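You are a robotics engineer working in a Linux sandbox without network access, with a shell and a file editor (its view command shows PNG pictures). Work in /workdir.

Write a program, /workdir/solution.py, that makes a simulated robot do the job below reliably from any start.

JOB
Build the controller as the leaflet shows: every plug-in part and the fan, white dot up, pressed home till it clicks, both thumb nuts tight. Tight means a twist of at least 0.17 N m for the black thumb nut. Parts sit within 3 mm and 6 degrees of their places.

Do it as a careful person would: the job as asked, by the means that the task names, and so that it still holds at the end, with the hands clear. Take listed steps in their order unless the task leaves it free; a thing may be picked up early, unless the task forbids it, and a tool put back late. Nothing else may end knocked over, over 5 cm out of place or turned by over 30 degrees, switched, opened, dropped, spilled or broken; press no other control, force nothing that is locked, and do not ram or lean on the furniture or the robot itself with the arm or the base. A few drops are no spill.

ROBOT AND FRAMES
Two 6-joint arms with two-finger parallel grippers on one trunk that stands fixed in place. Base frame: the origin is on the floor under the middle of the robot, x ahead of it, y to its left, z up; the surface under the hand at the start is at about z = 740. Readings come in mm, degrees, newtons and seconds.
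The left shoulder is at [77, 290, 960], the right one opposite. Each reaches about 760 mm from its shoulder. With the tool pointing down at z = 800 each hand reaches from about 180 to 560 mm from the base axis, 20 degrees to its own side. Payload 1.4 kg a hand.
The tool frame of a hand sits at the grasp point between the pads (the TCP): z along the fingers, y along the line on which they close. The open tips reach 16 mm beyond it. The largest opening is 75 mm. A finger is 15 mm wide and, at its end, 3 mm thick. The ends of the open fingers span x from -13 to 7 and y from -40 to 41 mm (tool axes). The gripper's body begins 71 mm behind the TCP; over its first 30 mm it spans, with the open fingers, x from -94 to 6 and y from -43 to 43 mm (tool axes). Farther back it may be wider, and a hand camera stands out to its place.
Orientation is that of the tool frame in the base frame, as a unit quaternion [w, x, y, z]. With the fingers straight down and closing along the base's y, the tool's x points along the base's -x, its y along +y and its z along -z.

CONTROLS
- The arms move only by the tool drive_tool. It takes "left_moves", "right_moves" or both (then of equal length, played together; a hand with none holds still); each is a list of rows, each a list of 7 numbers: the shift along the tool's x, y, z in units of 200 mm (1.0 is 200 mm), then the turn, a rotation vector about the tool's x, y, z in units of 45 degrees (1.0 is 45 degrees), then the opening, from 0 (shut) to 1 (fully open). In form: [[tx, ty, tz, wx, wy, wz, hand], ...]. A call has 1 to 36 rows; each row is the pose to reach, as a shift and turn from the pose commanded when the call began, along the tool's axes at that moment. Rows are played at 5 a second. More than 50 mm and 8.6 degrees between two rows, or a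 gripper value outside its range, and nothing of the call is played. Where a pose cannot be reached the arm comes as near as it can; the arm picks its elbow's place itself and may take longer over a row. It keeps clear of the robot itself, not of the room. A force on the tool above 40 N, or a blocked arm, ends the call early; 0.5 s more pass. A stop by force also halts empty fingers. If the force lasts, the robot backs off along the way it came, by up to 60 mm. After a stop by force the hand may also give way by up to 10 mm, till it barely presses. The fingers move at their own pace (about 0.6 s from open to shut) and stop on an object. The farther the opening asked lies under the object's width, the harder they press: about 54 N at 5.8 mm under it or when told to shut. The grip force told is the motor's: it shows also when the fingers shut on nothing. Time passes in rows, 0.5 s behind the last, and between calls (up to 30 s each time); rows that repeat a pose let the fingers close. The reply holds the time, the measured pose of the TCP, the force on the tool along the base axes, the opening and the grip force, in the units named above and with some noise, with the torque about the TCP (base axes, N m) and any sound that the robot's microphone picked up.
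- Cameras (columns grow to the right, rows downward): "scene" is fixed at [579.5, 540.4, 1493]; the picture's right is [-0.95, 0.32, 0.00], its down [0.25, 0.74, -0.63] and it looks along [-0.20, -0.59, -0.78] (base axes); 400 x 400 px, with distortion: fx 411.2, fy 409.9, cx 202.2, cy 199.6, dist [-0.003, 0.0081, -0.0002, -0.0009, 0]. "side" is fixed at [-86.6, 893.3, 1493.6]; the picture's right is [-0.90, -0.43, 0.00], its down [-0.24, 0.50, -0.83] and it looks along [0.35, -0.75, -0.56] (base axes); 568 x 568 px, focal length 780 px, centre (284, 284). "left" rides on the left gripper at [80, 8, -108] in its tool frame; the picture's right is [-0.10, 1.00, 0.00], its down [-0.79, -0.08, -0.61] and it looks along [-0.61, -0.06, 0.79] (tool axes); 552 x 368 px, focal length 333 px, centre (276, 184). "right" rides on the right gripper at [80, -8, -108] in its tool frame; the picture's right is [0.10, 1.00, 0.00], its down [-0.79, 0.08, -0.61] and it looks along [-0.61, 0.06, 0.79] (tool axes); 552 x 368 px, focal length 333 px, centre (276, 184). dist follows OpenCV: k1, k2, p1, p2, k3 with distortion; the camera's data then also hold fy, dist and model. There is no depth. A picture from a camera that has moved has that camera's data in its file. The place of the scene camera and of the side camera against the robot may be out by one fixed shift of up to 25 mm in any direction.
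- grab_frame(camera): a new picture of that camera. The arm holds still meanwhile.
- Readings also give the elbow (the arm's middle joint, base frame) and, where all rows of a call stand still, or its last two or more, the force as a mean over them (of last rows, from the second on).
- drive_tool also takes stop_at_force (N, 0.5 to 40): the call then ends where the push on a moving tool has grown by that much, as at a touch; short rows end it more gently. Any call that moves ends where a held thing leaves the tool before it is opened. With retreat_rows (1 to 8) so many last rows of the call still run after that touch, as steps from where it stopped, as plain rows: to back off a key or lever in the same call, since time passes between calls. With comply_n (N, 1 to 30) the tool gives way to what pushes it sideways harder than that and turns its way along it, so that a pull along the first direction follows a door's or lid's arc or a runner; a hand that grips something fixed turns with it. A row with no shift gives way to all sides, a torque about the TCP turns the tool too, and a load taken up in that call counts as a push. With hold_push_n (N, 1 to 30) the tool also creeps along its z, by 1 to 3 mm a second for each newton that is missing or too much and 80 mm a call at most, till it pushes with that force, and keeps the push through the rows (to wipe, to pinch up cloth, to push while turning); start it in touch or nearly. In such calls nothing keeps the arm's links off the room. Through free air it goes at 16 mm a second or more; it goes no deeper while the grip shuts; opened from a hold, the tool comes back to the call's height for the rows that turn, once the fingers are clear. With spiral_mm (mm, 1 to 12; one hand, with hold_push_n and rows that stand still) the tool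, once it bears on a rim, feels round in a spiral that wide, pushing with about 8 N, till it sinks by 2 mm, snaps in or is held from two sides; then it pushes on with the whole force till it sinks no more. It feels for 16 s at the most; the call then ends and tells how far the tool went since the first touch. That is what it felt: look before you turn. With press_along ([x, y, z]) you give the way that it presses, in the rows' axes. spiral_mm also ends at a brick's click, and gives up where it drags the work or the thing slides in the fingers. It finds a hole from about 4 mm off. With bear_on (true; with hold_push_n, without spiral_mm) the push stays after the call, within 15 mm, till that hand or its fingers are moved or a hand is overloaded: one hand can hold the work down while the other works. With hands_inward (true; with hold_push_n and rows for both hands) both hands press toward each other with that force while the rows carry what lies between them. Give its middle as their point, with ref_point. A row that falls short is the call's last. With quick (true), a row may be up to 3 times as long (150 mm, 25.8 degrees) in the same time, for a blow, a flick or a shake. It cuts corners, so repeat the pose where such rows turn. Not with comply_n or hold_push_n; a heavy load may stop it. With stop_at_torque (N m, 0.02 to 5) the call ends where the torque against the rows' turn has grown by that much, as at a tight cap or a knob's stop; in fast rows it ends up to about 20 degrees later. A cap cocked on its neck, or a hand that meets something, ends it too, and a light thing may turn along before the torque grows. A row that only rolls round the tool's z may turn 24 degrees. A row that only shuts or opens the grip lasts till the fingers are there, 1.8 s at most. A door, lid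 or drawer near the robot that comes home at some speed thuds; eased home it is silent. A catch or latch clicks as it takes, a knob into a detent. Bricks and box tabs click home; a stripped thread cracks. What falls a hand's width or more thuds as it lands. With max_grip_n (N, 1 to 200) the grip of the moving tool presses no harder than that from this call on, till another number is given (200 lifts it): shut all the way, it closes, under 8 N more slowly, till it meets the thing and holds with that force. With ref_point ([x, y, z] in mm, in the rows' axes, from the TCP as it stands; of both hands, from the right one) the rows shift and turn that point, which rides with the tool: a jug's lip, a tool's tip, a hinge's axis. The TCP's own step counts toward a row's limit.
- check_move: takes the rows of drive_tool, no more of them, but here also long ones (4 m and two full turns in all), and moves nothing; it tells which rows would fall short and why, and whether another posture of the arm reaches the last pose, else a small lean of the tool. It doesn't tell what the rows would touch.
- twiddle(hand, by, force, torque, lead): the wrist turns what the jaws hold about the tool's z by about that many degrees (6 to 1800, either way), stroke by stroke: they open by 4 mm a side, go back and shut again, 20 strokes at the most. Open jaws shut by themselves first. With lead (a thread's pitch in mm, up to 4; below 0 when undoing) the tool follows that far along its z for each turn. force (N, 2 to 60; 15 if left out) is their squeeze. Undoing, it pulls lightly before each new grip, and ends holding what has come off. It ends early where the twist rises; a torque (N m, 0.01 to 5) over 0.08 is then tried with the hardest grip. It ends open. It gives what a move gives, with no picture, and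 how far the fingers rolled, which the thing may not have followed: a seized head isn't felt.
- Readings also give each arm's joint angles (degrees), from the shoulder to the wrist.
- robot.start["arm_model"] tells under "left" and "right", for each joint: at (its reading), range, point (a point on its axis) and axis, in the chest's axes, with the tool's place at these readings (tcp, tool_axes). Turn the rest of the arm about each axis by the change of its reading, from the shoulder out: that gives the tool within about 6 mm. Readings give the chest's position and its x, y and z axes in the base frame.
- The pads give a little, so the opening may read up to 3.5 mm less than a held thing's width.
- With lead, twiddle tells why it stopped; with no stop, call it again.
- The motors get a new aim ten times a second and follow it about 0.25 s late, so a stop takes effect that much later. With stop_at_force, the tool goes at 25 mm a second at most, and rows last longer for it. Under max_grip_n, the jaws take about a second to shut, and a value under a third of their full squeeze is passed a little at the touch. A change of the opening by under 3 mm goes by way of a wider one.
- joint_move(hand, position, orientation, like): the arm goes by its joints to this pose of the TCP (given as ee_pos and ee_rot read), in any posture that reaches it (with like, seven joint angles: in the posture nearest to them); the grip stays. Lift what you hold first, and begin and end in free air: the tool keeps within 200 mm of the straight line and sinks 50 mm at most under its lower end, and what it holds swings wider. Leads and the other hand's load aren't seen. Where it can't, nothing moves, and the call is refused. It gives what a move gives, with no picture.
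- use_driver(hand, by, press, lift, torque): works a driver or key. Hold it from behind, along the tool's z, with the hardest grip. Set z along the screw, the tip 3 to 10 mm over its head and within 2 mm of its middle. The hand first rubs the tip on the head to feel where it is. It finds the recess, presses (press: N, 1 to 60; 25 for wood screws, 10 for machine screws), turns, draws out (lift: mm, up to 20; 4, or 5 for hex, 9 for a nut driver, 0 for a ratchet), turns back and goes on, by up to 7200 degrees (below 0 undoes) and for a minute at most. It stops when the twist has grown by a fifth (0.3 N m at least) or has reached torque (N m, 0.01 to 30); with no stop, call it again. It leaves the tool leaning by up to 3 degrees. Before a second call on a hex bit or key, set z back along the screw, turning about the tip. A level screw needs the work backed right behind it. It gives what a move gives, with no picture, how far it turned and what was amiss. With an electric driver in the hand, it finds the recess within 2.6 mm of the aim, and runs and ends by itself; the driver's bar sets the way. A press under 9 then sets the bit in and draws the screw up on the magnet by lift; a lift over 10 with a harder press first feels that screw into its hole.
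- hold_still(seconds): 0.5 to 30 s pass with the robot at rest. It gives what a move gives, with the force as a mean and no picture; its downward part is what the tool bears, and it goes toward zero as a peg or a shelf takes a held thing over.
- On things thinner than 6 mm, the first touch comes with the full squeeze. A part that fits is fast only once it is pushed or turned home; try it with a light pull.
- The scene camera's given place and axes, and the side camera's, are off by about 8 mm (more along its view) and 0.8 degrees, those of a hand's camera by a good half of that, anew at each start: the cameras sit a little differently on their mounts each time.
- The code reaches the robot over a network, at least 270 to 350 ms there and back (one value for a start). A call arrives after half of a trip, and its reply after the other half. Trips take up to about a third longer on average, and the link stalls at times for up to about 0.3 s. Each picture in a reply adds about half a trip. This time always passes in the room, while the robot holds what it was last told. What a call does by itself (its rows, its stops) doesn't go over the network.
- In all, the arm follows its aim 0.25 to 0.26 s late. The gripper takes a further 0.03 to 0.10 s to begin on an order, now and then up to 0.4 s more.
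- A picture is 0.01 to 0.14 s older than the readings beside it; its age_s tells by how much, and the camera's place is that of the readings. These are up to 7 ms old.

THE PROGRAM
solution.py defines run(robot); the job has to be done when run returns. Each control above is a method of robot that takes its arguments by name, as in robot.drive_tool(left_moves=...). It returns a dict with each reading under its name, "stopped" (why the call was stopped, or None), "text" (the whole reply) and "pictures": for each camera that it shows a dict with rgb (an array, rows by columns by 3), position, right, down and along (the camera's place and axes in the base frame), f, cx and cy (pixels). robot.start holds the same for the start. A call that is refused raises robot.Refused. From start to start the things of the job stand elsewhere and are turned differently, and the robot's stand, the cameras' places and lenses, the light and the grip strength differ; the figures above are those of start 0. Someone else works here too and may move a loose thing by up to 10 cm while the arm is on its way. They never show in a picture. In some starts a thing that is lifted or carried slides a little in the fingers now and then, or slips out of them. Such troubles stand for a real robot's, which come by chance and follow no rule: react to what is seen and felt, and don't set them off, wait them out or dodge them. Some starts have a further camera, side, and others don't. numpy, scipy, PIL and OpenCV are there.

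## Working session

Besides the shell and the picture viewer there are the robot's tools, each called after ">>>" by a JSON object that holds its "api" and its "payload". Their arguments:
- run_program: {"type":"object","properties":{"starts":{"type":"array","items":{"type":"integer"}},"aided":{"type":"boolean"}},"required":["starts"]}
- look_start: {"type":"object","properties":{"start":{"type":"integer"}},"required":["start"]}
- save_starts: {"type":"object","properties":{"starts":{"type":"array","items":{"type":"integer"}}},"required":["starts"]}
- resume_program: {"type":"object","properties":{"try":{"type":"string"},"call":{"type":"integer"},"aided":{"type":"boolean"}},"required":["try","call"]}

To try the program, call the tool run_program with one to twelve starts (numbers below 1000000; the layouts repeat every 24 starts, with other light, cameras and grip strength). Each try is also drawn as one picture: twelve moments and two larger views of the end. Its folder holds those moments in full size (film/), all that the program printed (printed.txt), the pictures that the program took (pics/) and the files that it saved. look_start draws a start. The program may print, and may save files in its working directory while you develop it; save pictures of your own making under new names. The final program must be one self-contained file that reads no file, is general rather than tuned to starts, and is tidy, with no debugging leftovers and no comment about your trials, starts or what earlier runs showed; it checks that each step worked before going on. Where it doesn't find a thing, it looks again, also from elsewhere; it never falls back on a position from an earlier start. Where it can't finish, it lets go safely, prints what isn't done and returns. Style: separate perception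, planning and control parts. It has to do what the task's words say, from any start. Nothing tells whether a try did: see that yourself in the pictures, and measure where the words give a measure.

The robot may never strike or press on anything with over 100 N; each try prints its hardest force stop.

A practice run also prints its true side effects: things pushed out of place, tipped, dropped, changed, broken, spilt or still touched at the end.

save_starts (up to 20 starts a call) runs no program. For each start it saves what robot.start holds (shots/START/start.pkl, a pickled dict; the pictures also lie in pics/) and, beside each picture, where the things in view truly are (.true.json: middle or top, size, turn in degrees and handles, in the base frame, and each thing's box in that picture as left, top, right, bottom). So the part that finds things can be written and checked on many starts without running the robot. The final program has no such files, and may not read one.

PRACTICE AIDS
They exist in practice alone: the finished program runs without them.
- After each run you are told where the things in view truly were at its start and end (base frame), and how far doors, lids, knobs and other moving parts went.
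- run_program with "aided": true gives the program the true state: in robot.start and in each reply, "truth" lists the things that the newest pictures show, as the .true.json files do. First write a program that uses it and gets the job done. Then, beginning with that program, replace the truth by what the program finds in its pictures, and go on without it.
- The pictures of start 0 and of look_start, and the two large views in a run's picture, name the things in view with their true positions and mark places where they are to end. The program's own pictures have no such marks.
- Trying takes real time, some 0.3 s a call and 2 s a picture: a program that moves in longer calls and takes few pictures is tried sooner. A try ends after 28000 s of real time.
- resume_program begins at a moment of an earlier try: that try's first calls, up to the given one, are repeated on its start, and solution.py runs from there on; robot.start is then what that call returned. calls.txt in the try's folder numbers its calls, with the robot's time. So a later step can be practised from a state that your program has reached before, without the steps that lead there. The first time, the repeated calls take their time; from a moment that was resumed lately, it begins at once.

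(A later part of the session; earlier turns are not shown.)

```bash
cd /workdir; ls; ls dev dev/src; wc -l dev/src/*; cat dev/src/00_head.py dev/src/10_geometry.py dev/src/20_arm.py
```

```text
dev
pics
runs
shots
show_truth.py
solution.py
start0
dev:
aid.py
base0.py
board.pkl
build.py
cal0.pkl
cal18.pkl
cams.pkl
fingers.pkl
k0.py
lib.py
lib_old.py
m1.py
m10.py
m11.py
m12.py
m13.py
m14.py
m15.py
m16.py
m2.py
m3.py
m4.py
m5.py
m6.py
m7.py
m8.py
m9.py
mask_005_start0_left.npy
mask_005_start0_right.npy
mask_006_start13_left.npy
mask_006_start13_right.npy
mask_006_start3_left.npy
mask_006_start3_right.npy
others.pkl
p1.py
pr.sh
sheet.py
show_truth.py
src
src_old
t1.py
t2.py
t3.py
t4.py
t5.py
t6.py
tj.py
v1.py

dev/src:
00_head.py
10_geometry.py
20_arm.py
30_shapes.py
40_edges.py
50_world.py
60_planning.py
70_control.py
   11 dev/src/00_head.py
  215 dev/src/10_geometry.py
   99 dev/src/20_arm.py
  115 dev/src/30_shapes.py
  235 dev/src/40_edges.py
  161 dev/src/50_world.py
  248 dev/src/60_planning.py
  103 dev/src/70_control.py
 1187 total
"""Builds the sorter controller as its leaflet shows.

Layout of this file: geometry, the arms' kinematics, shapes of the things, perception, planning, control, the job.
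Lengths are in mm and angles in degrees; a pose is a 4 x 4 matrix.
"""
import functools
import itertools

import cv2
import numpy as np

# ======================================================================================================================
# Geometry
# ======================================================================================================================

RAD = np.pi / 180
UP = np.array([0.0, 0.0, 1.0])


def rot(vector):
    return cv2.Rodrigues(np.asarray(vector, float) * RAD)[0]


def rx(angle):
    return rot([angle, 0, 0])


def ry(angle):
    return rot([0, angle, 0])


def rz(angle):
    return rot([0, 0, angle])


def rotvec(R):
    v = np.array([R[2, 1] - R[1, 2], R[0, 2] - R[2, 0], R[1, 0] - R[0, 1]]) / 2
    s, c = np.linalg.norm(v), (np.trace(R) - 1) / 2
    if s < 1e-4:
        return v / RAD if c > 0 else cv2.Rodrigues(np.ascontiguousarray(R))[0].ravel() / RAD
    return v * (np.arctan2(s, c) / s / RAD)


def pose(R=None, p=(0, 0, 0)):
    T = np.eye(4)
    T[:3, 3] = p
    if R is not None:
        T[:3, :3] = R
    return T


def shift(x=0.0, y=0.0, z=0.0):
    return pose(None, (x, y, z))


def about(R, point):
    """A rotation about a point."""
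    return pose(R, point - R @ point)


def flat(x, y, z, yaw):
    return pose(rz(yaw), (x, y, z))


def inv(T):
    return pose(T[:3, :3].T, -T[:3, :3].T @ T[:3, 3])


def apply(T, points):
    return np.asarray(points, float) @ T[:3, :3].T + T[:3, 3]


def apply_each(poses, points):
    """The points as each of a stack of poses carries them."""
    return points @ poses[:, :3, :3].transpose(0, 2, 1) + poses[:, None, :3, 3]


def twist(T):
    """Shift and rotation vector of a pose, as six numbers."""
    return np.r_[T[:3, 3], rotvec(T[:3, :3])]


def untwist(x):
    return pose(rot(x[3:]), x[:3])


def skew(v):
    return np.array([[0, -v[2], v[1]], [v[2], 0, -v[0]], [-v[1], v[0], 0]])


def adjoint(T):
    """Carries a small twist from the frame T into the frame in which T is given."""
    A = np.zeros((6, 6))
    A[:3, :3] = A[3:, 3:] = T[:3, :3]
    A[:3, 3:] = skew(T[:3, 3]) @ T[:3, :3] * RAD
    return A


def spread(*sigmas, frame=None):
    """The covariance of a twist with these standard deviations; `frame` is the rotation into the axes they refer to."""
    R = np.kron(np.eye(2), np.eye(3) if frame is None else frame[:3, :3])
    return R.T @ np.diag(np.square(sigmas, dtype=float)) @ R


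def unit(v):
    v = np.asarray(v, float)
    return v / np.maximum(np.linalg.norm(v, axis=-1, keepdims=True), 1e-12)


def wrap(angle, period=360.0):
    return (angle + period / 2) % period - period / 2


def yaw_of(T):
    return np.arctan2(T[1, 0], T[0, 0]) / RAD


def angle_between(a, b):
    return np.arccos(np.clip(unit(a) @ unit(b), -1, 1)) / RAD


def turn_onto(a, b):
    """The shortest rotation that takes direction a to direction b."""
    axis = np.cross(a, b)
    if np.linalg.norm(axis) < 1e-9:
        axis = np.cross(a, [0.3, 0.5, 0.8])
    return rot(unit(axis) * angle_between(a, b))


def blend(A, B, share):
    return pose(A[:3, :3] @ rot(share * rotvec(A[:3, :3].T @ B[:3, :3])), A[:3, 3] + share * (B[:3, 3] - A[:3, 3]))


def from_quaternion(q):
    w, x, y, z = unit(q)
    return np.eye(3) + 2 * w * skew([x, y, z]) + 2 * skew([x, y, z]) @ skew([x, y, z])


class Solid:
    """A convex solid spanned by two matching rings of corners."""

    def __init__(self, ring_a, ring_b, stuff):
        n = len(ring_a)
        self.stuff = stuff
        self.corners = np.array([*ring_a, *ring_b], float)
        faces = [list(range(n)), list(range(n, 2 * n))] + [[i, (i + 1) % n, n + (i + 1) % n, n + i] for i in range(n)]
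        middle = self.corners.mean(0)
        self.planes = []
        for face in faces:
            ring = self.corners[face]
            normal = unit(np.cross(ring, np.roll(ring, -1, 0)).sum(0))
            normal *= np.sign(normal @ (ring.mean(0) - middle))
            self.planes.append([*normal, (ring @ normal).max()])
        self.edges = []
        for i in range(n):
            j = (i + 1) % n
            self.edges += [(i, j, 0, 2 + i), (n + i, n + j, 1, 2 + i), (j, n + j, 2 + i, 2 + j)]


def prism(outline, z0, z1, stuff):
    return Solid([(x, y, z0) for x, y in outline], [(x, y, z1) for x, y in outline], stuff)


def box(x, y, length, width, z0, z1, stuff):
    return prism([(x + i * length / 2, y + j * width / 2) for i, j in ((1, 1), (-1, 1), (-1, -1), (1, -1))], z0, z1, stuff)


def rod(x, y, diameter, z0, z1, stuff, sides=16, turn=0.0):
    angles = np.arange(sides) * 2 * np.pi / sides + turn * RAD
    return prism(np.c_[x + diameter / 2 * np.cos(angles), y + diameter / 2 * np.sin(angles)], z0, z1, stuff)


def walls(x, y, length, width, thickness, z0, z1, stuff, funnel=0.0):
    """Four walls round an opening; their tops slope inward by the depth of the funnel."""
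    section = ((0, z0), (thickness, z0), (thickness, z1 - funnel), (0, z1))
    solids = []
    for s in (1, -1):
        solids.append(Solid(*[[(x + e * length / 2, y + s * (width / 2 - d), z) for d, z in section] for e in (1, -1)], stuff))
        solids.append(Solid(*[[(x + s * (length / 2 - d), y + e * width / 2, z) for d, z in section] for e in (1, -1)], stuff))
    return solids


class Shape:
    """A rigid thing made of convex solids."""

    def __init__(self, solids):
        self.solids = solids
        self.stuff = np.array([s.stuff for s in solids] + [OTHER])
        self.corners = np.vstack([s.corners for s in solids])
        self.planes = np.vstack([s.planes for s in solids])
        self.first_plane = np.cumsum([0] + [len(s.planes) for s in solids])[:-1]
        first_corner = np.cumsum([0] + [len(s.corners) for s in solids])
        self.edges = np.vstack([np.array(s.edges) + [c, c, p, p] for s, c, p in zip(solids, first_corner, self.first_plane)])
        self.edge_owner = np.concatenate([np.full(len(s.edges), k) for k, s in enumerate(solids)])
        self.low, self.high = self.corners.min(0), self.corners.max(0)
        self.middle = (self.low + self.high) / 2
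        self.radius = np.linalg.norm(self.high - self.middle)

    def points(self):
        """Points along all edges, a few millimetres apart."""
        a, b = self.corners[self.edges[:, 0]], self.corners[self.edges[:, 1]]
        step = np.clip(self.radius / 30, 2.5, 6)
        points = np.vstack([self.corners] + [np.linspace(p, q, int(np.linalg.norm(q - p) / step) + 2) for p, q in zip(a, b)])
        return points[np.unique(np.round(points / step), axis=0, return_index=True)[1]]

    def cast(self, origin, rays):
        """For each ray from the origin: the solid that it hits first (-1 for none), and at which multiple of the ray."""
        slope = (self.planes[:, :3] @ rays.T).astype(np.float32)
        slope[np.abs(slope) < 1e-9] = 1e-9
        t = (self.planes[:, 3] - self.planes[:, :3] @ origin).astype(np.float32)[:, None] / slope
        enter = np.maximum.reduceat(np.where(slope < 0, t, -np.inf), self.first_plane)
        leave = np.minimum.reduceat(np.where(slope > 0, t, np.inf), self.first_plane)
        enter[(enter > leave) | (enter < 0)] = np.inf
        depth = enter.min(0)
        return np.where(np.isfinite(depth), enter.argmin(0), -1), depth

    def distance(self, points):
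        """A lower bound of each point's distance from the shape; below zero inside."""
        planes, listed = self.planes.astype(np.float32), points.reshape(-1, 3).astype(np.float32)
        least = np.full(len(listed), np.inf, np.float32)
        for some in np.split(planes, self.first_plane[1:]):
            np.minimum(least, (some[:, :3] @ listed.T - some[:, 3:]).max(0), out=least)
        return least.reshape(points.shape[:-1])


# ======================================================================================================================
# The arms' kinematics
# ======================================================================================================================

HANDS = ('left', 'right')
SIDE = {'left': 1, 'right': -1}
DOWN = np.diag([-1.0, 1.0, -1.0])
SHOULDER = {hand: np.array([60, 300 * SIDE[hand], 960.0]) for hand in HANDS}
SQUARE_POSTURE = np.array([0, 0, 90, 90, 90, 0.0])
JOINT_LOW = np.array([-100, -70, 27, -84, 12, -113.0])
JOINT_HIGH = np.array([110, 110, 160, 84, 168, 113.0])
WRIST_IN_TOOL = np.array([-44.0, 0.0, -166.3])
UPPER_ARM, FOREARM, WRIST_LINK = 264.0, np.array([245.0, 0.0, 60.0]), 74.0
FULL_OPENING = 75.0


def joint_axes(hand):
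    s = SIDE[hand]
    return np.array([[0, 0, -s], [0, 1, 0], [0, 1, 0], [0, 1, 0], [s, 0, 0], [0, 0, s]], float)


def link_frames(hand, joints):
    """The frames behind the six joints, and last the tool's."""
    offsets = (SHOULDER[hand], [20, 0, 0], [0, 0, UPPER_ARM], FOREARM, [0, 0, -WRIST_LINK], [0, 0, 0])
    T, frames = np.eye(4), []
    for axis, offset, angle in zip(joint_axes(hand), offsets, joints - SQUARE_POSTURE):
        T = T @ pose(rot(axis * angle), offset)
        frames.append(T)
    return frames + [T @ pose(DOWN, -DOWN @ WRIST_IN_TOOL)]


def tool_pose(hand, joints):
    return link_frames(hand, joints)[-1]


def joints_for(hand, T):
    """The joint angles (elbow up) that put the tool at a pose, or at each of a stack; the arm is straight if it is too far."""
    s, M = SIDE[hand], T[..., :3, :3] @ DOWN
    wrist = T[..., :3, 3] + T[..., :3, :3] @ WRIST_IN_TOOL - SHOULDER[hand]
    heading = np.arctan2(wrist[..., 1], wrist[..., 0])
    cos, sin = np.cos(heading)[..., None], np.sin(heading)[..., None]
    ahead, across = cos * M[..., 0, :] + sin * M[..., 1, :], cos * M[..., 1, :] - sin * M[..., 0, :]
    pitch = np.arctan2(ahead[..., 2], M[..., 2, 2])
    swing, roll = np.arcsin(np.clip(-across[..., 2], -1, 1)), np.arctan2(across[..., 0], across[..., 1])
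    out = np.hypot(wrist[..., 0], wrist[..., 1]) - 20 + WRIST_LINK * np.sin(pitch)
    rise = wrist[..., 2] + WRIST_LINK * np.cos(pitch)
    span, forearm = np.hypot(out, rise), np.linalg.norm(FOREARM)
    shoulder = np.arctan2(out, rise) - np.arccos(np.clip((UPPER_ARM ** 2 + span ** 2 - forearm ** 2) / (2 * UPPER_ARM * span), -1, 1))
    elbow = np.arccos(np.clip((span ** 2 - UPPER_ARM ** 2 - forearm ** 2) / (2 * UPPER_ARM * forearm), -1, 1))
    elbow = elbow - np.arctan2(FOREARM[0], FOREARM[2])
    return SQUARE_POSTURE + np.stack([-s * heading, shoulder, elbow, pitch - shoulder - elbow, s * swing, s * roll], -1) / RAD


def strain(joints):
    """Near 0 for an easy posture, about 1 at a joint's limit, infinite beyond it."""
    room = np.minimum(joints - JOINT_LOW, JOINT_HIGH - joints)
    return np.where(room.min(-1) >= 0, np.exp(-np.maximum(room, 0) / [10, 10, 14, 7, 10, 8]).sum(-1), np.inf)


def camera_mount(hand):
    """The hand camera's nominal pose in the tool frame."""
    along = unit([-0.6095, -0.0595 * SIDE[hand], 0.7905])
    right = unit([-along[1] / along[0], 1, 0])
    return pose(np.array([right, np.cross(along, right), along]).T, [79.7, 7.8 * SIDE[hand], -107.8])


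class ArmModel:
    """Tells where a hand truly is at given joint readings.

    Its errors: six lasting joint offsets, six that pass with the posture, a twist of the shoulder and one of the hand."""

    SIGMAS = np.array([2.0] * 6 + [0.2] * 6 + [2, 2, 2, 0.4, 0.4, 0.4] + [1.2, 1.2, 1.2, 0.3, 0.3, 0.3])
    PASSING = slice(6, 12)

    def __init__(self, hand):
        self.hand = hand
        self.errors = np.zeros(len(self.SIGMAS))
        self.eye = camera_mount(hand)

    def terms(self):
        lasting, passing, shoulder, wrist = self.errors.reshape(4, 6)
        return shift(*SHOULDER[self.hand]) @ untwist(shoulder) @ shift(*-SHOULDER[self.hand]), lasting + passing, untwist(wrist)

    def true_pose(self, joints):
        stand, offsets, wrist = self.terms()
        return stand @ tool_pose(self.hand, joints + offsets) @ wrist

    def joints_for(self, T):
        stand, offsets, wrist = self.terms()
        joints = joints_for(self.hand, inv(stand) @ T @ inv(wrist))
        return np.where(joints[..., 2:3] > 14, joints - offsets, 0.0)

    def jacobian(self, joints):
        """The tool's twist, in its own frame, for a change of each error."""
        *frames, tool = link_frames(self.hand, joints + self.terms()[1])
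        turns = np.array([adjoint(inv(tool) @ frame)[:, 3:] @ axis for frame, axis in zip(frames, joint_axes(self.hand))]).T
        return np.hstack([turns, turns, adjoint(inv(tool) @ shift(*SHOULDER[self.hand])), np.eye(6)])
```

```bash
cd /workdir; cat dev/src/30_shapes.py dev/src/40_edges.py
```

```text
# ======================================================================================================================
# The things and the hand
# ======================================================================================================================

OTHER, GREEN, BLACK, GREY, METAL, WHITE, YELLOW, ORANGE, RED, PURPLE, BLUE, HOLE, MIRROR = range(13)

TABLE_TOP, MAT_THICKNESS, REST_HEIGHT = 740.0, 9.0, 8.0
PLUGS = {'processor': (42, 8), 'driver': (8, 16), 'fuse': (14, 4.4), 'relay': (13, 9), 'terminal': (12, 8)}
# The sockets on the board, in the leaflet's order.
SOCKETS = [('processor', -44, 34.3), ('driver', -66, -32), ('driver', -30, -32), ('driver', 6, -32),
           ('fuse', 54, 2.1), ('relay', 52, 36.3), ('terminal', 44, -36), ('terminal', 80, -36)]
PLUG_HEIGHT, SOCKET_HEIGHT, FRAME_HEIGHT = 6.5, 7.0, 6.0
POSTS = [(92, 6), (-92, 6)]
BASE_THICKNESS, POST_TOP, STANDOFF = 6.8, 71.5, 9.2
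BOARD_THICKNESS, BRIDGE_THICKNESS = 1.6, 3.0
SPACER_LENGTH, NUT_HEIGHT = 44.0, 14.0


def dot(x, y, diameter, z, stuff, facing=1):
    return rod(x, y, diameter, z, z + 0.02 * facing, stuff, 12 if diameter < 12 else 24)


def board_solids():
    solids = [box(0, 0, 203.5, 111.6, -BOARD_THICKNESS, 0, GREEN), box(10, 10, 26, 26, 0, 20, MIRROR)]
    for kind, x, y in SOCKETS:
        solids += walls(x, y, PLUGS[kind][0] + 5.45, PLUGS[kind][1] + 5.45, 2.2, 0, SOCKET_HEIGHT, BLACK, 0.75)
    return solids + [dot(x, y, 6.9, 0, HOLE) for x, y in POSTS]


def base_solids():
    solids = [box(0, 0, 216, 126, -BASE_THICKNESS, 0, GREY), box(0, -60.25, 216.05, 5.95, -4.5, 0.8, YELLOW)]
    solids += [rod(x, y, 7.8, 0, STANDOFF, METAL, 6, 30) for x in (-88.2, 0, 88.2) for y in (-47.2, 47.2)]
    solids += [rod(x, y, 11.6, 0, STANDOFF, METAL, 6, 30) for x, y in POSTS]
    return solids + [rod(x, y, 5.9, STANDOFF, POST_TOP - 1, METAL, 12) for x, y in POSTS]


def bridge_solids():
    solids = [box(0, 0, 204, 50, -BRIDGE_THICKNESS, 0, WHITE), dot(0, 0, 33.8, 0, OTHER)]
    return solids + [dot(x, 0, 7, 0, HOLE) for x, _ in POSTS] + walls(0, 0, 46.5, 46.5, 2.8, 0, FRAME_HEIGHT, WHITE, 0.8)


def holder_solids():
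    """The empty holders that are fixed on the mat."""
    places = [('fuse', -50, -60), ('terminal', 0, -60), ('terminal', 50, -60), ('driver', -50, 0), ('driver', 0, 0),
              ('driver', 50, 0), ('processor', -20, 55), ('relay', 55, 55)]
    return [wall for kind, x, y in places
            for wall in walls(x, y, PLUGS[kind][0] + 17.5, PLUGS[kind][1] + 17.5, 8.25, 0, 6, BLACK, 0.75)]


def plug_in(kind, *solids):
    return [box(0, 0, *PLUGS[kind], 0, PLUG_HEIGHT, BLACK), *solids]


def tube(diameter, bore, length, stuff, sides):
    return [rod(0, 0, diameter, 0, length, stuff, sides), dot(0, 0, bore, length, HOLE), dot(0, 0, bore, 0, HOLE, -1)]


class Kind:
    """A sort of thing. It looks the same in `turns` turns about its z.

    Each of `holds` names a block that the fingers may pinch: (axes to close along, x, y, length, width, bottom, top)."""

    def __init__(self, name, solids, count=1, turns=1, holds=(), colour=None):
        self.name, self.shape, self.count, self.holds, self.colour = name, Shape(solids), count, holds, colour
        self.symmetries = np.array([pose(rz(360 * k / turns)) for k in range(turns)])
        self.round = turns > 4
        self.large = self.shape.radius > 60


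KINDS = {kind.name: kind for kind in (
    Kind('holders', holder_solids()),
    Kind('base', base_solids()),
    Kind('board', board_solids(), holds=[('xy', 10, 10, 26, 26, 0, 20)]),
    Kind('bridge', bridge_solids(), turns=2, holds=[('x', 0, 0, 46.5, 30, 0, FRAME_HEIGHT), ('y', 0, 0, 24, 50, -BRIDGE_THICKNESS, 0)]),
    Kind('processor', plug_in('processor', box(0, 0, 52, 22, PLUG_HEIGHT, 8.1, BLUE), box(6.5, 0, 30, 16, 8.1, 17.6, METAL),
                              box(-19.5, 0, 11.5, 11.5, 8.1, 17, METAL)),
         holds=[('y', 1, 0, 19, 16, 8.1, 17.6), ('y', 0, 0, 16, 22, PLUG_HEIGHT, 8.1), ('x', 0, 0, 52, 16, PLUG_HEIGHT, 8.1)], colour=BLUE),
    Kind('driver', plug_in('driver', box(0, 0, 16, 22, PLUG_HEIGHT, 8.1, PURPLE),
                           *[box(0, 4.2 * k, 13.7, 1.5, 8.1, 19.3, PURPLE) for k in range(-2, 3)]),
         3, 2, [('xy', 0, 0, 13.7, 18.3, 8.1, 19.3), ('xy', 0, 0, 16, 22, PLUG_HEIGHT, 8.1)], PURPLE),
    Kind('fuse', plug_in('fuse', box(0, 0, 19, 6, PLUG_HEIGHT, 19.6, RED)), 1, 2, [('xy', 0, 0, 19, 6, PLUG_HEIGHT, 19.6)], RED),
    Kind('relay', plug_in('relay', box(0, 0, 19, 15.5, PLUG_HEIGHT, 22, YELLOW)), 1, 2, [('xy', 0, 0, 19, 15.5, PLUG_HEIGHT, 22)], YELLOW),
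    Kind('terminal', plug_in('terminal', box(0, 0, 16, 12.3, PLUG_HEIGHT, 21.6, ORANGE)),
         2, 2, [('xy', 0, 0, 16, 12.3, PLUG_HEIGHT, 21.6)], ORANGE),
    Kind('spacer', tube(14, 7, SPACER_LENGTH, WHITE, 20), 2, 24, [('y', 0, 0, 2, 14, 20, SPACER_LENGTH)], WHITE),
    Kind('nut', tube(24.5, 6, NUT_HEIGHT, BLACK, 24), 2, 24, [('y', 0, 0, 4, 24.5, 0, NUT_HEIGHT)], BLACK),
    Kind('fan', [box(0, 0, 40, 40, 0, 20, BLACK), dot(0, 0, 17, 20, WHITE)], 1, 4, [('y', 0, 0, 24, 40, 0, 20)], BLACK))}

# The mat with its two pegs, in the frame of the holders.
MAT = Shape([box(236, -36, 638, 278, -MAT_THICKNESS, 0, OTHER)] + [rod(x, -127, 6, 0, 13, OTHER, 6) for x in (-35, 25)])

# Sections through a finger, from its tip: z, x from and to, y from and to (counted from half the opening).
FINGER = ((16, -4.5, 6.5, 0.15, 2.8), (-11.2, -28.1, 7.2, 0.5, 7.4), (-47, -74, 8.2, 1.7, 21.8), (-53, -96, 8.2, 1.7, 25),
          (-67, -98, 8.2, 1.7, 25))


def finger_solids(opening, play=0.0, sections=FINGER):
    """Both fingers, with the room that they sweep when each opens by `play` more."""
    solids = []
    for s in (1, -1):
        rings = [[(x, s * (opening / 2 + y), z) for x, y in ((x0, y0), (x1, y0), (x1, y1 + play), (x0, y1 + play))]
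                 for z, x0, x1, y0, y1 in sections]
        solids += [Solid(a, b, BLACK) for a, b in zip(rings, rings[1:])]
    return solids


@functools.lru_cache(None)
def hand_shape(opening, play=0.0):
    """Fingers, gripper body, wrist, and the camera with its bracket."""
    camera = [(91, -99.5), (106, -118.5), (84, -136), (69, -116.5)]
    return Shape(finger_solids(opening, play) + [box(-44, 0, 104, 100, -101, -60, BLACK), rod(-44, 0, 70, -200, -101, BLACK, 8),
                                                 Solid(*[[(x, y, z) for x, z in camera] for y in (-23, 23)], BLACK),
                                                 box(30, 0, 80, 24, -128, -116, BLACK)])


# ======================================================================================================================
# Perception: fitting shapes to the edges in pictures
# ======================================================================================================================

HUES = {GREEN: (-0.65, 1, -0.35), YELLOW: (0.6, 0.4, -1), ORANGE: (1, -0.3, -0.7), RED: (1, -0.6, -0.4),
        PURPLE: (0.45, -1, 0.55), BLUE: (-0.6, -0.4, 1)}
LIGHTNESS = {BLACK: 0, HOLE: 0, GREY: 1, OTHER: 2, WHITE: 3}


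def contrast_table():
    """For the stuffs inside and outside of an edge: the colour direction in which the inside exceeds the outside.

    A row of zeros stands for an edge of unknown sign."""
    table = np.zeros((MIRROR + 1, MIRROR + 1, 3))
    for inside, outside in itertools.permutations(range(MIRROR), 2):
        if inside in HUES or outside in HUES:
            table[inside, outside] = unit(np.subtract(HUES.get(inside, (0, 0, 0)), HUES.get(outside, (0, 0, 0))))
        elif inside in LIGHTNESS and outside in LIGHTNESS:
            table[inside, outside] = np.sign(LIGHTNESS[inside] - LIGHTNESS[outside]) / 3
    return table


CONTRAST = contrast_table()


def sample(image, pixels):
    pixels = np.asarray(pixels, np.float32)
    grid = pixels.reshape(len(pixels), -1, 2)
    found = cv2.remap(image, grid[..., 0], grid[..., 1], cv2.INTER_LINEAR, borderMode=cv2.BORDER_REPLICATE)
    return found.reshape(pixels.shape[:-1] + image.shape[2:])


class Picture:
    """One picture of a hand's camera. `free` is 1 where it shows the room and not the hand."""

    def __init__(self, data):
        self.rgb = np.asarray(data['rgb'], np.float32)
        self.smooth = cv2.GaussianBlur(self.rgb, (0, 0), 0.6)
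        self.f = float(data['f'])
        self.centre = np.array([data['cx'], data['cy']]) - 0.5
        self.height, self.width = self.rgb.shape[:2]
        self.free = np.ones((self.height, self.width), np.float32)
        u, _, v = np.linalg.svd(np.array([data['right'], data['down'], data['along']], float).T)
        self.camera = pose(u @ v, data['position'])

    def silhouette(self, shape, X, grow=0):
        mask = np.zeros((self.height, self.width), np.uint8)
        for solid in shape.solids:
            corners = apply(X, solid.corners)
            if corners[:, 2].max() > 20:
                hull = cv2.convexHull(np.round(np.clip(self.project(corners), -4000, 4000) * 8).astype(np.int32))
                cv2.fillConvexPoly(mask, hull, 1, shift=3)
        return cv2.dilate(mask, np.ones((2 * grow + 1,) * 2, np.uint8)) > 0

    def cover(self, shape, X, grow=2):
        self.free[self.silhouette(shape, X, grow)] = 0

    def project(self, points):
        points = np.asarray(points)
        return points[..., :2] / np.maximum(points[..., 2:], 1.0) * self.f + self.centre

    def rays(self, pixels):
        pixels = np.asarray(pixels, float)
        return np.concatenate([(pixels - self.centre) / self.f, np.ones(pixels.shape[:-1] + (1,))], -1)

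    def shows(self, pixels, border=2):
        pixels = np.asarray(pixels)
        inside = (pixels > border).all(-1) & (pixels < [self.width - 1 - border, self.height - 1 - border]).all(-1)
        return inside & (sample(self.free, pixels) > 0.99) if len(pixels) else inside


class Outline:
    """Points on those edges of a shape that a picture should show if the shape is at X in the camera's frame.

    `others` are (shape, pose in the camera's frame) of things that may hide it or lie behind it."""

    def __init__(self, picture, shape, X, others=(), spacing=3.0, creases=False, margin=1.6):
        self.picture = picture
        eye = inv(X)[:3, 3]
        facing = shape.planes[:, :3] @ eye > shape.planes[:, 3]
        a, b, f, g = shape.edges.T
        crease = facing[f] & facing[g] & ((shape.planes[f, :3] * shape.planes[g, :3]).sum(1) < 0.3) & creases
        corners = apply(X, shape.corners)
        pixels = picture.project(corners)
        chosen = np.flatnonzero(((facing[f] != facing[g]) | crease) & (corners[a, 2] > 30) & (corners[b, 2] > 30))
        lengths = np.minimum(np.linalg.norm(pixels[a[chosen]] - pixels[b[chosen]], axis=1), 900)
        counts = np.diff(np.round(np.r_[0, np.cumsum(lengths)] / spacing)).astype(int)
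        edge = np.repeat(chosen, counts)
        share = (np.arange(len(edge)) - np.repeat(np.cumsum(counts) - counts, counts) + 0.5) / np.repeat(counts, counts)
        points = shape.corners[a[edge]] + share[:, None] * (shape.corners[b[edge]] - shape.corners[a[edge]])
        at = picture.project(apply(X, points))
        seen = picture.shows(at)
        edge, share, points, at = edge[seen], share[seen], points[seen], at[seen]
        normal = unit(pixels[b[edge]] - pixels[a[edge]])[:, ::-1] * [1, -1]
        depth = apply(X, points)[:, 2]
        owner = shape.edge_owner[edge]

        def hit(offset):
            rays = picture.rays(at + offset * normal)
            solid, reach = shape.cast(eye, rays @ X[:3, :3])
            stuff = shape.stuff[solid]
            for other, Y in others:
                solid_2, reach_2 = other.cast(inv(Y)[:3, 3], rays @ Y[:3, :3])
                nearer = reach_2 < reach
                solid, stuff = np.where(nearer, -2, solid), np.where(nearer, other.stuff[solid_2], stuff)
                reach = np.minimum(reach, reach_2)
            return solid, stuff, reach

        (solid_m, stuff_m, reach_m), (solid_p, stuff_p, reach_p) = hit(-0.1), hit(0.1)
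        own_m = (solid_m == owner) & (np.abs(reach_m - depth) < 1.5)
        own_p = (solid_p == owner) & (np.abs(reach_p - depth) < 1.5)
        good = np.where(crease[edge], own_m & own_p, (own_m | own_p) & (stuff_m != stuff_p))
        good &= (hit(-margin)[1] == stuff_m) & (hit(margin)[1] == stuff_p)
        good &= (stuff_m != MIRROR) & (stuff_p != MIRROR)
        flip = own_p & ~own_m
        self.edge, self.share, self.points = edge[good], share[good], points[good]
        self.along = unit(shape.corners[b[edge]] - shape.corners[a[edge]])[good] * np.where(flip, -1, 1)[good, None]
        self.inside, self.outside = np.where(flip, stuff_p, stuff_m)[good], np.where(flip, stuff_m, stuff_p)[good]

    def locate(self, X):
        """The points in the camera's frame, their pixels, and the outward normals in the picture."""
        points = apply(X, self.points)
        at = self.picture.project(points)
        ahead = self.picture.project(points + self.along @ X[:3, :3].T)
        return points, at, unit(ahead - at)[:, ::-1] * [1, -1]

    def response(self, drop):
        """How well each point's fall of colour across its edge (points along the first axis) suits the stuffs there."""
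        direction = CONTRAST[self.inside, self.outside][:, None]
        return np.where(direction.any(2), (drop * direction).sum(2), np.linalg.norm(drop, axis=2) / np.sqrt(3))

    def slide(self, X, prior):
        """The pose, within the prior, that shifts the outline as a whole best onto edges."""
        _, at, normal = self.locate(X)
        middle = self.points.mean(0)
        ray = apply(X, middle)
        J = np.c_[np.eye(2), -ray[:2] / ray[2]] * (self.picture.f / ray[2]) @ X[:3, :3] @ np.c_[np.eye(3), -skew(middle) * RAD]
        doubt = J @ prior @ J.T + np.eye(2) * 0.1
        steps = np.arange(-32, 33) * 1.5
        shifts = np.stack(np.meshgrid(steps, steps), -1).reshape(-1, 2)
        distance = (shifts @ np.linalg.inv(doubt) * shifts).sum(1)
        shifts, distance = shifts[distance < 12], distance[distance < 12]
        pixels, across = at[:, None] + shifts, 1.5 * normal[:, None]
        drop = sample(self.picture.smooth, pixels - across) - sample(self.picture.smooth, pixels + across)
        score = (np.clip(self.response(drop), -5, 25) * self.picture.shows(pixels)).mean(0) * (1 - 0.02 * distance)
        return X @ untwist(prior @ J.T @ np.linalg.solve(doubt, shifts[score.argmax()]))

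    def search(self, X, reach):
        """Looks for each point's edge within `reach` pixels; keeps where it was found and how far it is to be trusted."""
        _, at, normal = self.locate(X)
        if not len(at):
            self.found, self.normal, self.trust = at, normal, np.zeros(0)
            return
        steps = np.arange(-reach - 1.5, reach + 1.51, 0.5)
        line = at[:, None] + steps[None, :, None] * normal[:, None]
        side = (normal[:, ::-1] * [1, -1])[:, None] * 0.8
        profile = (sample(self.picture.smooth, line - side) + sample(self.picture.smooth, line + side)) / 2
        response = self.response(profile[:, :-4] - profile[:, 4:])
        middle, offsets = response[:, 1:-1], steps[3:-3]
        peaks = (middle >= response[:, :-2]) & (middle > response[:, 2:]) & self.picture.shows(line[:, 3:-3])
        strength = np.where(peaks, np.maximum(middle, 0), 0)
        k = (np.sqrt(strength) * np.exp(-0.5 * (offsets / reach) ** 2)).argmax(1)
        rows = np.arange(len(k))
        before, peak, after = response[rows, k], response[rows, k + 1], response[rows, k + 2]
        fine = np.clip(0.25 * (before - after) / np.minimum(before - 2 * peak + after, -1e-6), -0.5, 0.5)
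        self.found, self.normal = at + (offsets[k] + fine)[:, None] * normal, normal
        self.trust = np.clip((strength[rows, k] - 3) / 12, 0, 1)

    def misfit(self, X):
        """Each point's distance from its edge in pixels, and its change with a twist of the shape in its own frame."""
        points = apply(X, self.points)
        error = ((self.picture.project(points) - self.found) * self.normal).sum(1)
        pull = np.c_[self.normal, -(self.normal * points[:, :2]).sum(1) / points[:, 2]] * (self.picture.f / points[:, 2:])
        pull = pull @ X[:3, :3]
        return error, np.c_[pull, np.cross(self.points, pull) * RAD]

    def equations(self, X, scale):
        """Robust normal equations for that twist. They allow that blur moves all edges a little inward or outward."""
        error, J = self.misfit(X)
        J = np.c_[J, np.ones(len(J)), -error]
        weight = self.trust / (1 + (error / scale) ** 2) ** 2 / max(scale, 1.0) ** 2
        N = (J * weight[:, None]).T @ J
        N = N - np.outer(N[6], N[6]) / (N[6, 6] + 1 / 0.2 ** 2)
        return N[:6, :6], N[:6, 7]

    def support(self, X, tolerance=0.8):
        """The share of the points that lie on an edge."""
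        if not len(self.points):
            return 0.0
        return float(np.mean(np.minimum(3 * self.trust, 1) * np.exp(-0.5 * (self.misfit(X)[0] / tolerance) ** 2)))


class Fit:
    """Refines the pose X of a shape in the camera's frame. `prior` is the covariance of X's twist in its own frame.

    Keeps the pose, its `twist` from X, the `information` that the picture gives about it, and the outline's `support`."""

    def __init__(self, picture, shape, X, prior, others=(), slide=True):
        start, stiffness = X, np.linalg.inv(prior)
        spacing = 3.5 if shape.radius > 60 else 2.0
        self.information, self.support = np.zeros((6, 6)), 0.0
        outline = Outline(picture, shape, X, others, 2 * spacing)
        if len(outline.points) > 5:
            X = outline.slide(X, prior) if slide else X
            turning = np.sqrt(np.trace(prior[3:, 3:])) * RAD * shape.radius * picture.f / max(X[2, 3], 80)
            for reach in [r for r in (12, 8, 5) if r < 2 + 1.5 * turning] + [3, 2, 2]:
                outline = Outline(picture, shape, X, others, spacing)
                outline.search(X, reach)
                for scale in (reach, reach / 2, reach / 3):
                    self.information, pull = outline.equations(X, scale)
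                    X = X @ untwist(np.linalg.solve(self.information + stiffness, pull - stiffness @ twist(inv(start) @ X)))
            self.support = outline.support(X)
        self.pose, self.twist, self.outline = X, twist(inv(start) @ X), outline
        self.surprise = self.twist @ stiffness @ self.twist
        self.seen = len(outline.points) * spacing

    def good(self, support=0.5):
        return self.seen > 30 and self.support > support and self.surprise < 40


def locate_camera(picture, hand, opening):
    """The camera's pose in the tool frame, from the outline of the open fingers in its own picture."""
    fingers, nominal = Shape(finger_solids(opening, sections=FINGER[:3])), inv(camera_mount(hand))
    picture.free[int(0.64 * picture.height):] = 0
    outline = Outline(picture, fingers, nominal, spacing=4, margin=0.5)
    points, _, normal = outline.locate(nominal)
    shifts = np.array(list(itertools.product(np.arange(-13, 13.1), np.arange(-10.5, 10.6, 0.7), np.arange(-13, 13.1))))
    pixels = picture.project(points + (shifts @ nominal[:3, :3].T)[:, None])
    grey = np.log(cv2.GaussianBlur(picture.rgb.mean(2), (0, 0), 1) + 20)
    rise = np.clip(sample(grey, pixels + 2 * normal) - sample(grey, pixels - 2 * normal), -0.1, 0.35)
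    best = shifts[(rise * np.where(outline.points[:, 2] > 5, 2, 1)).sum(1).argmax()]
    fit = Fit(picture, fingers, nominal @ shift(*best), spread(3, 3, 3, 0.2, 0.2, 0.2), slide=False)
    return inv(fit.pose), fit.support
```

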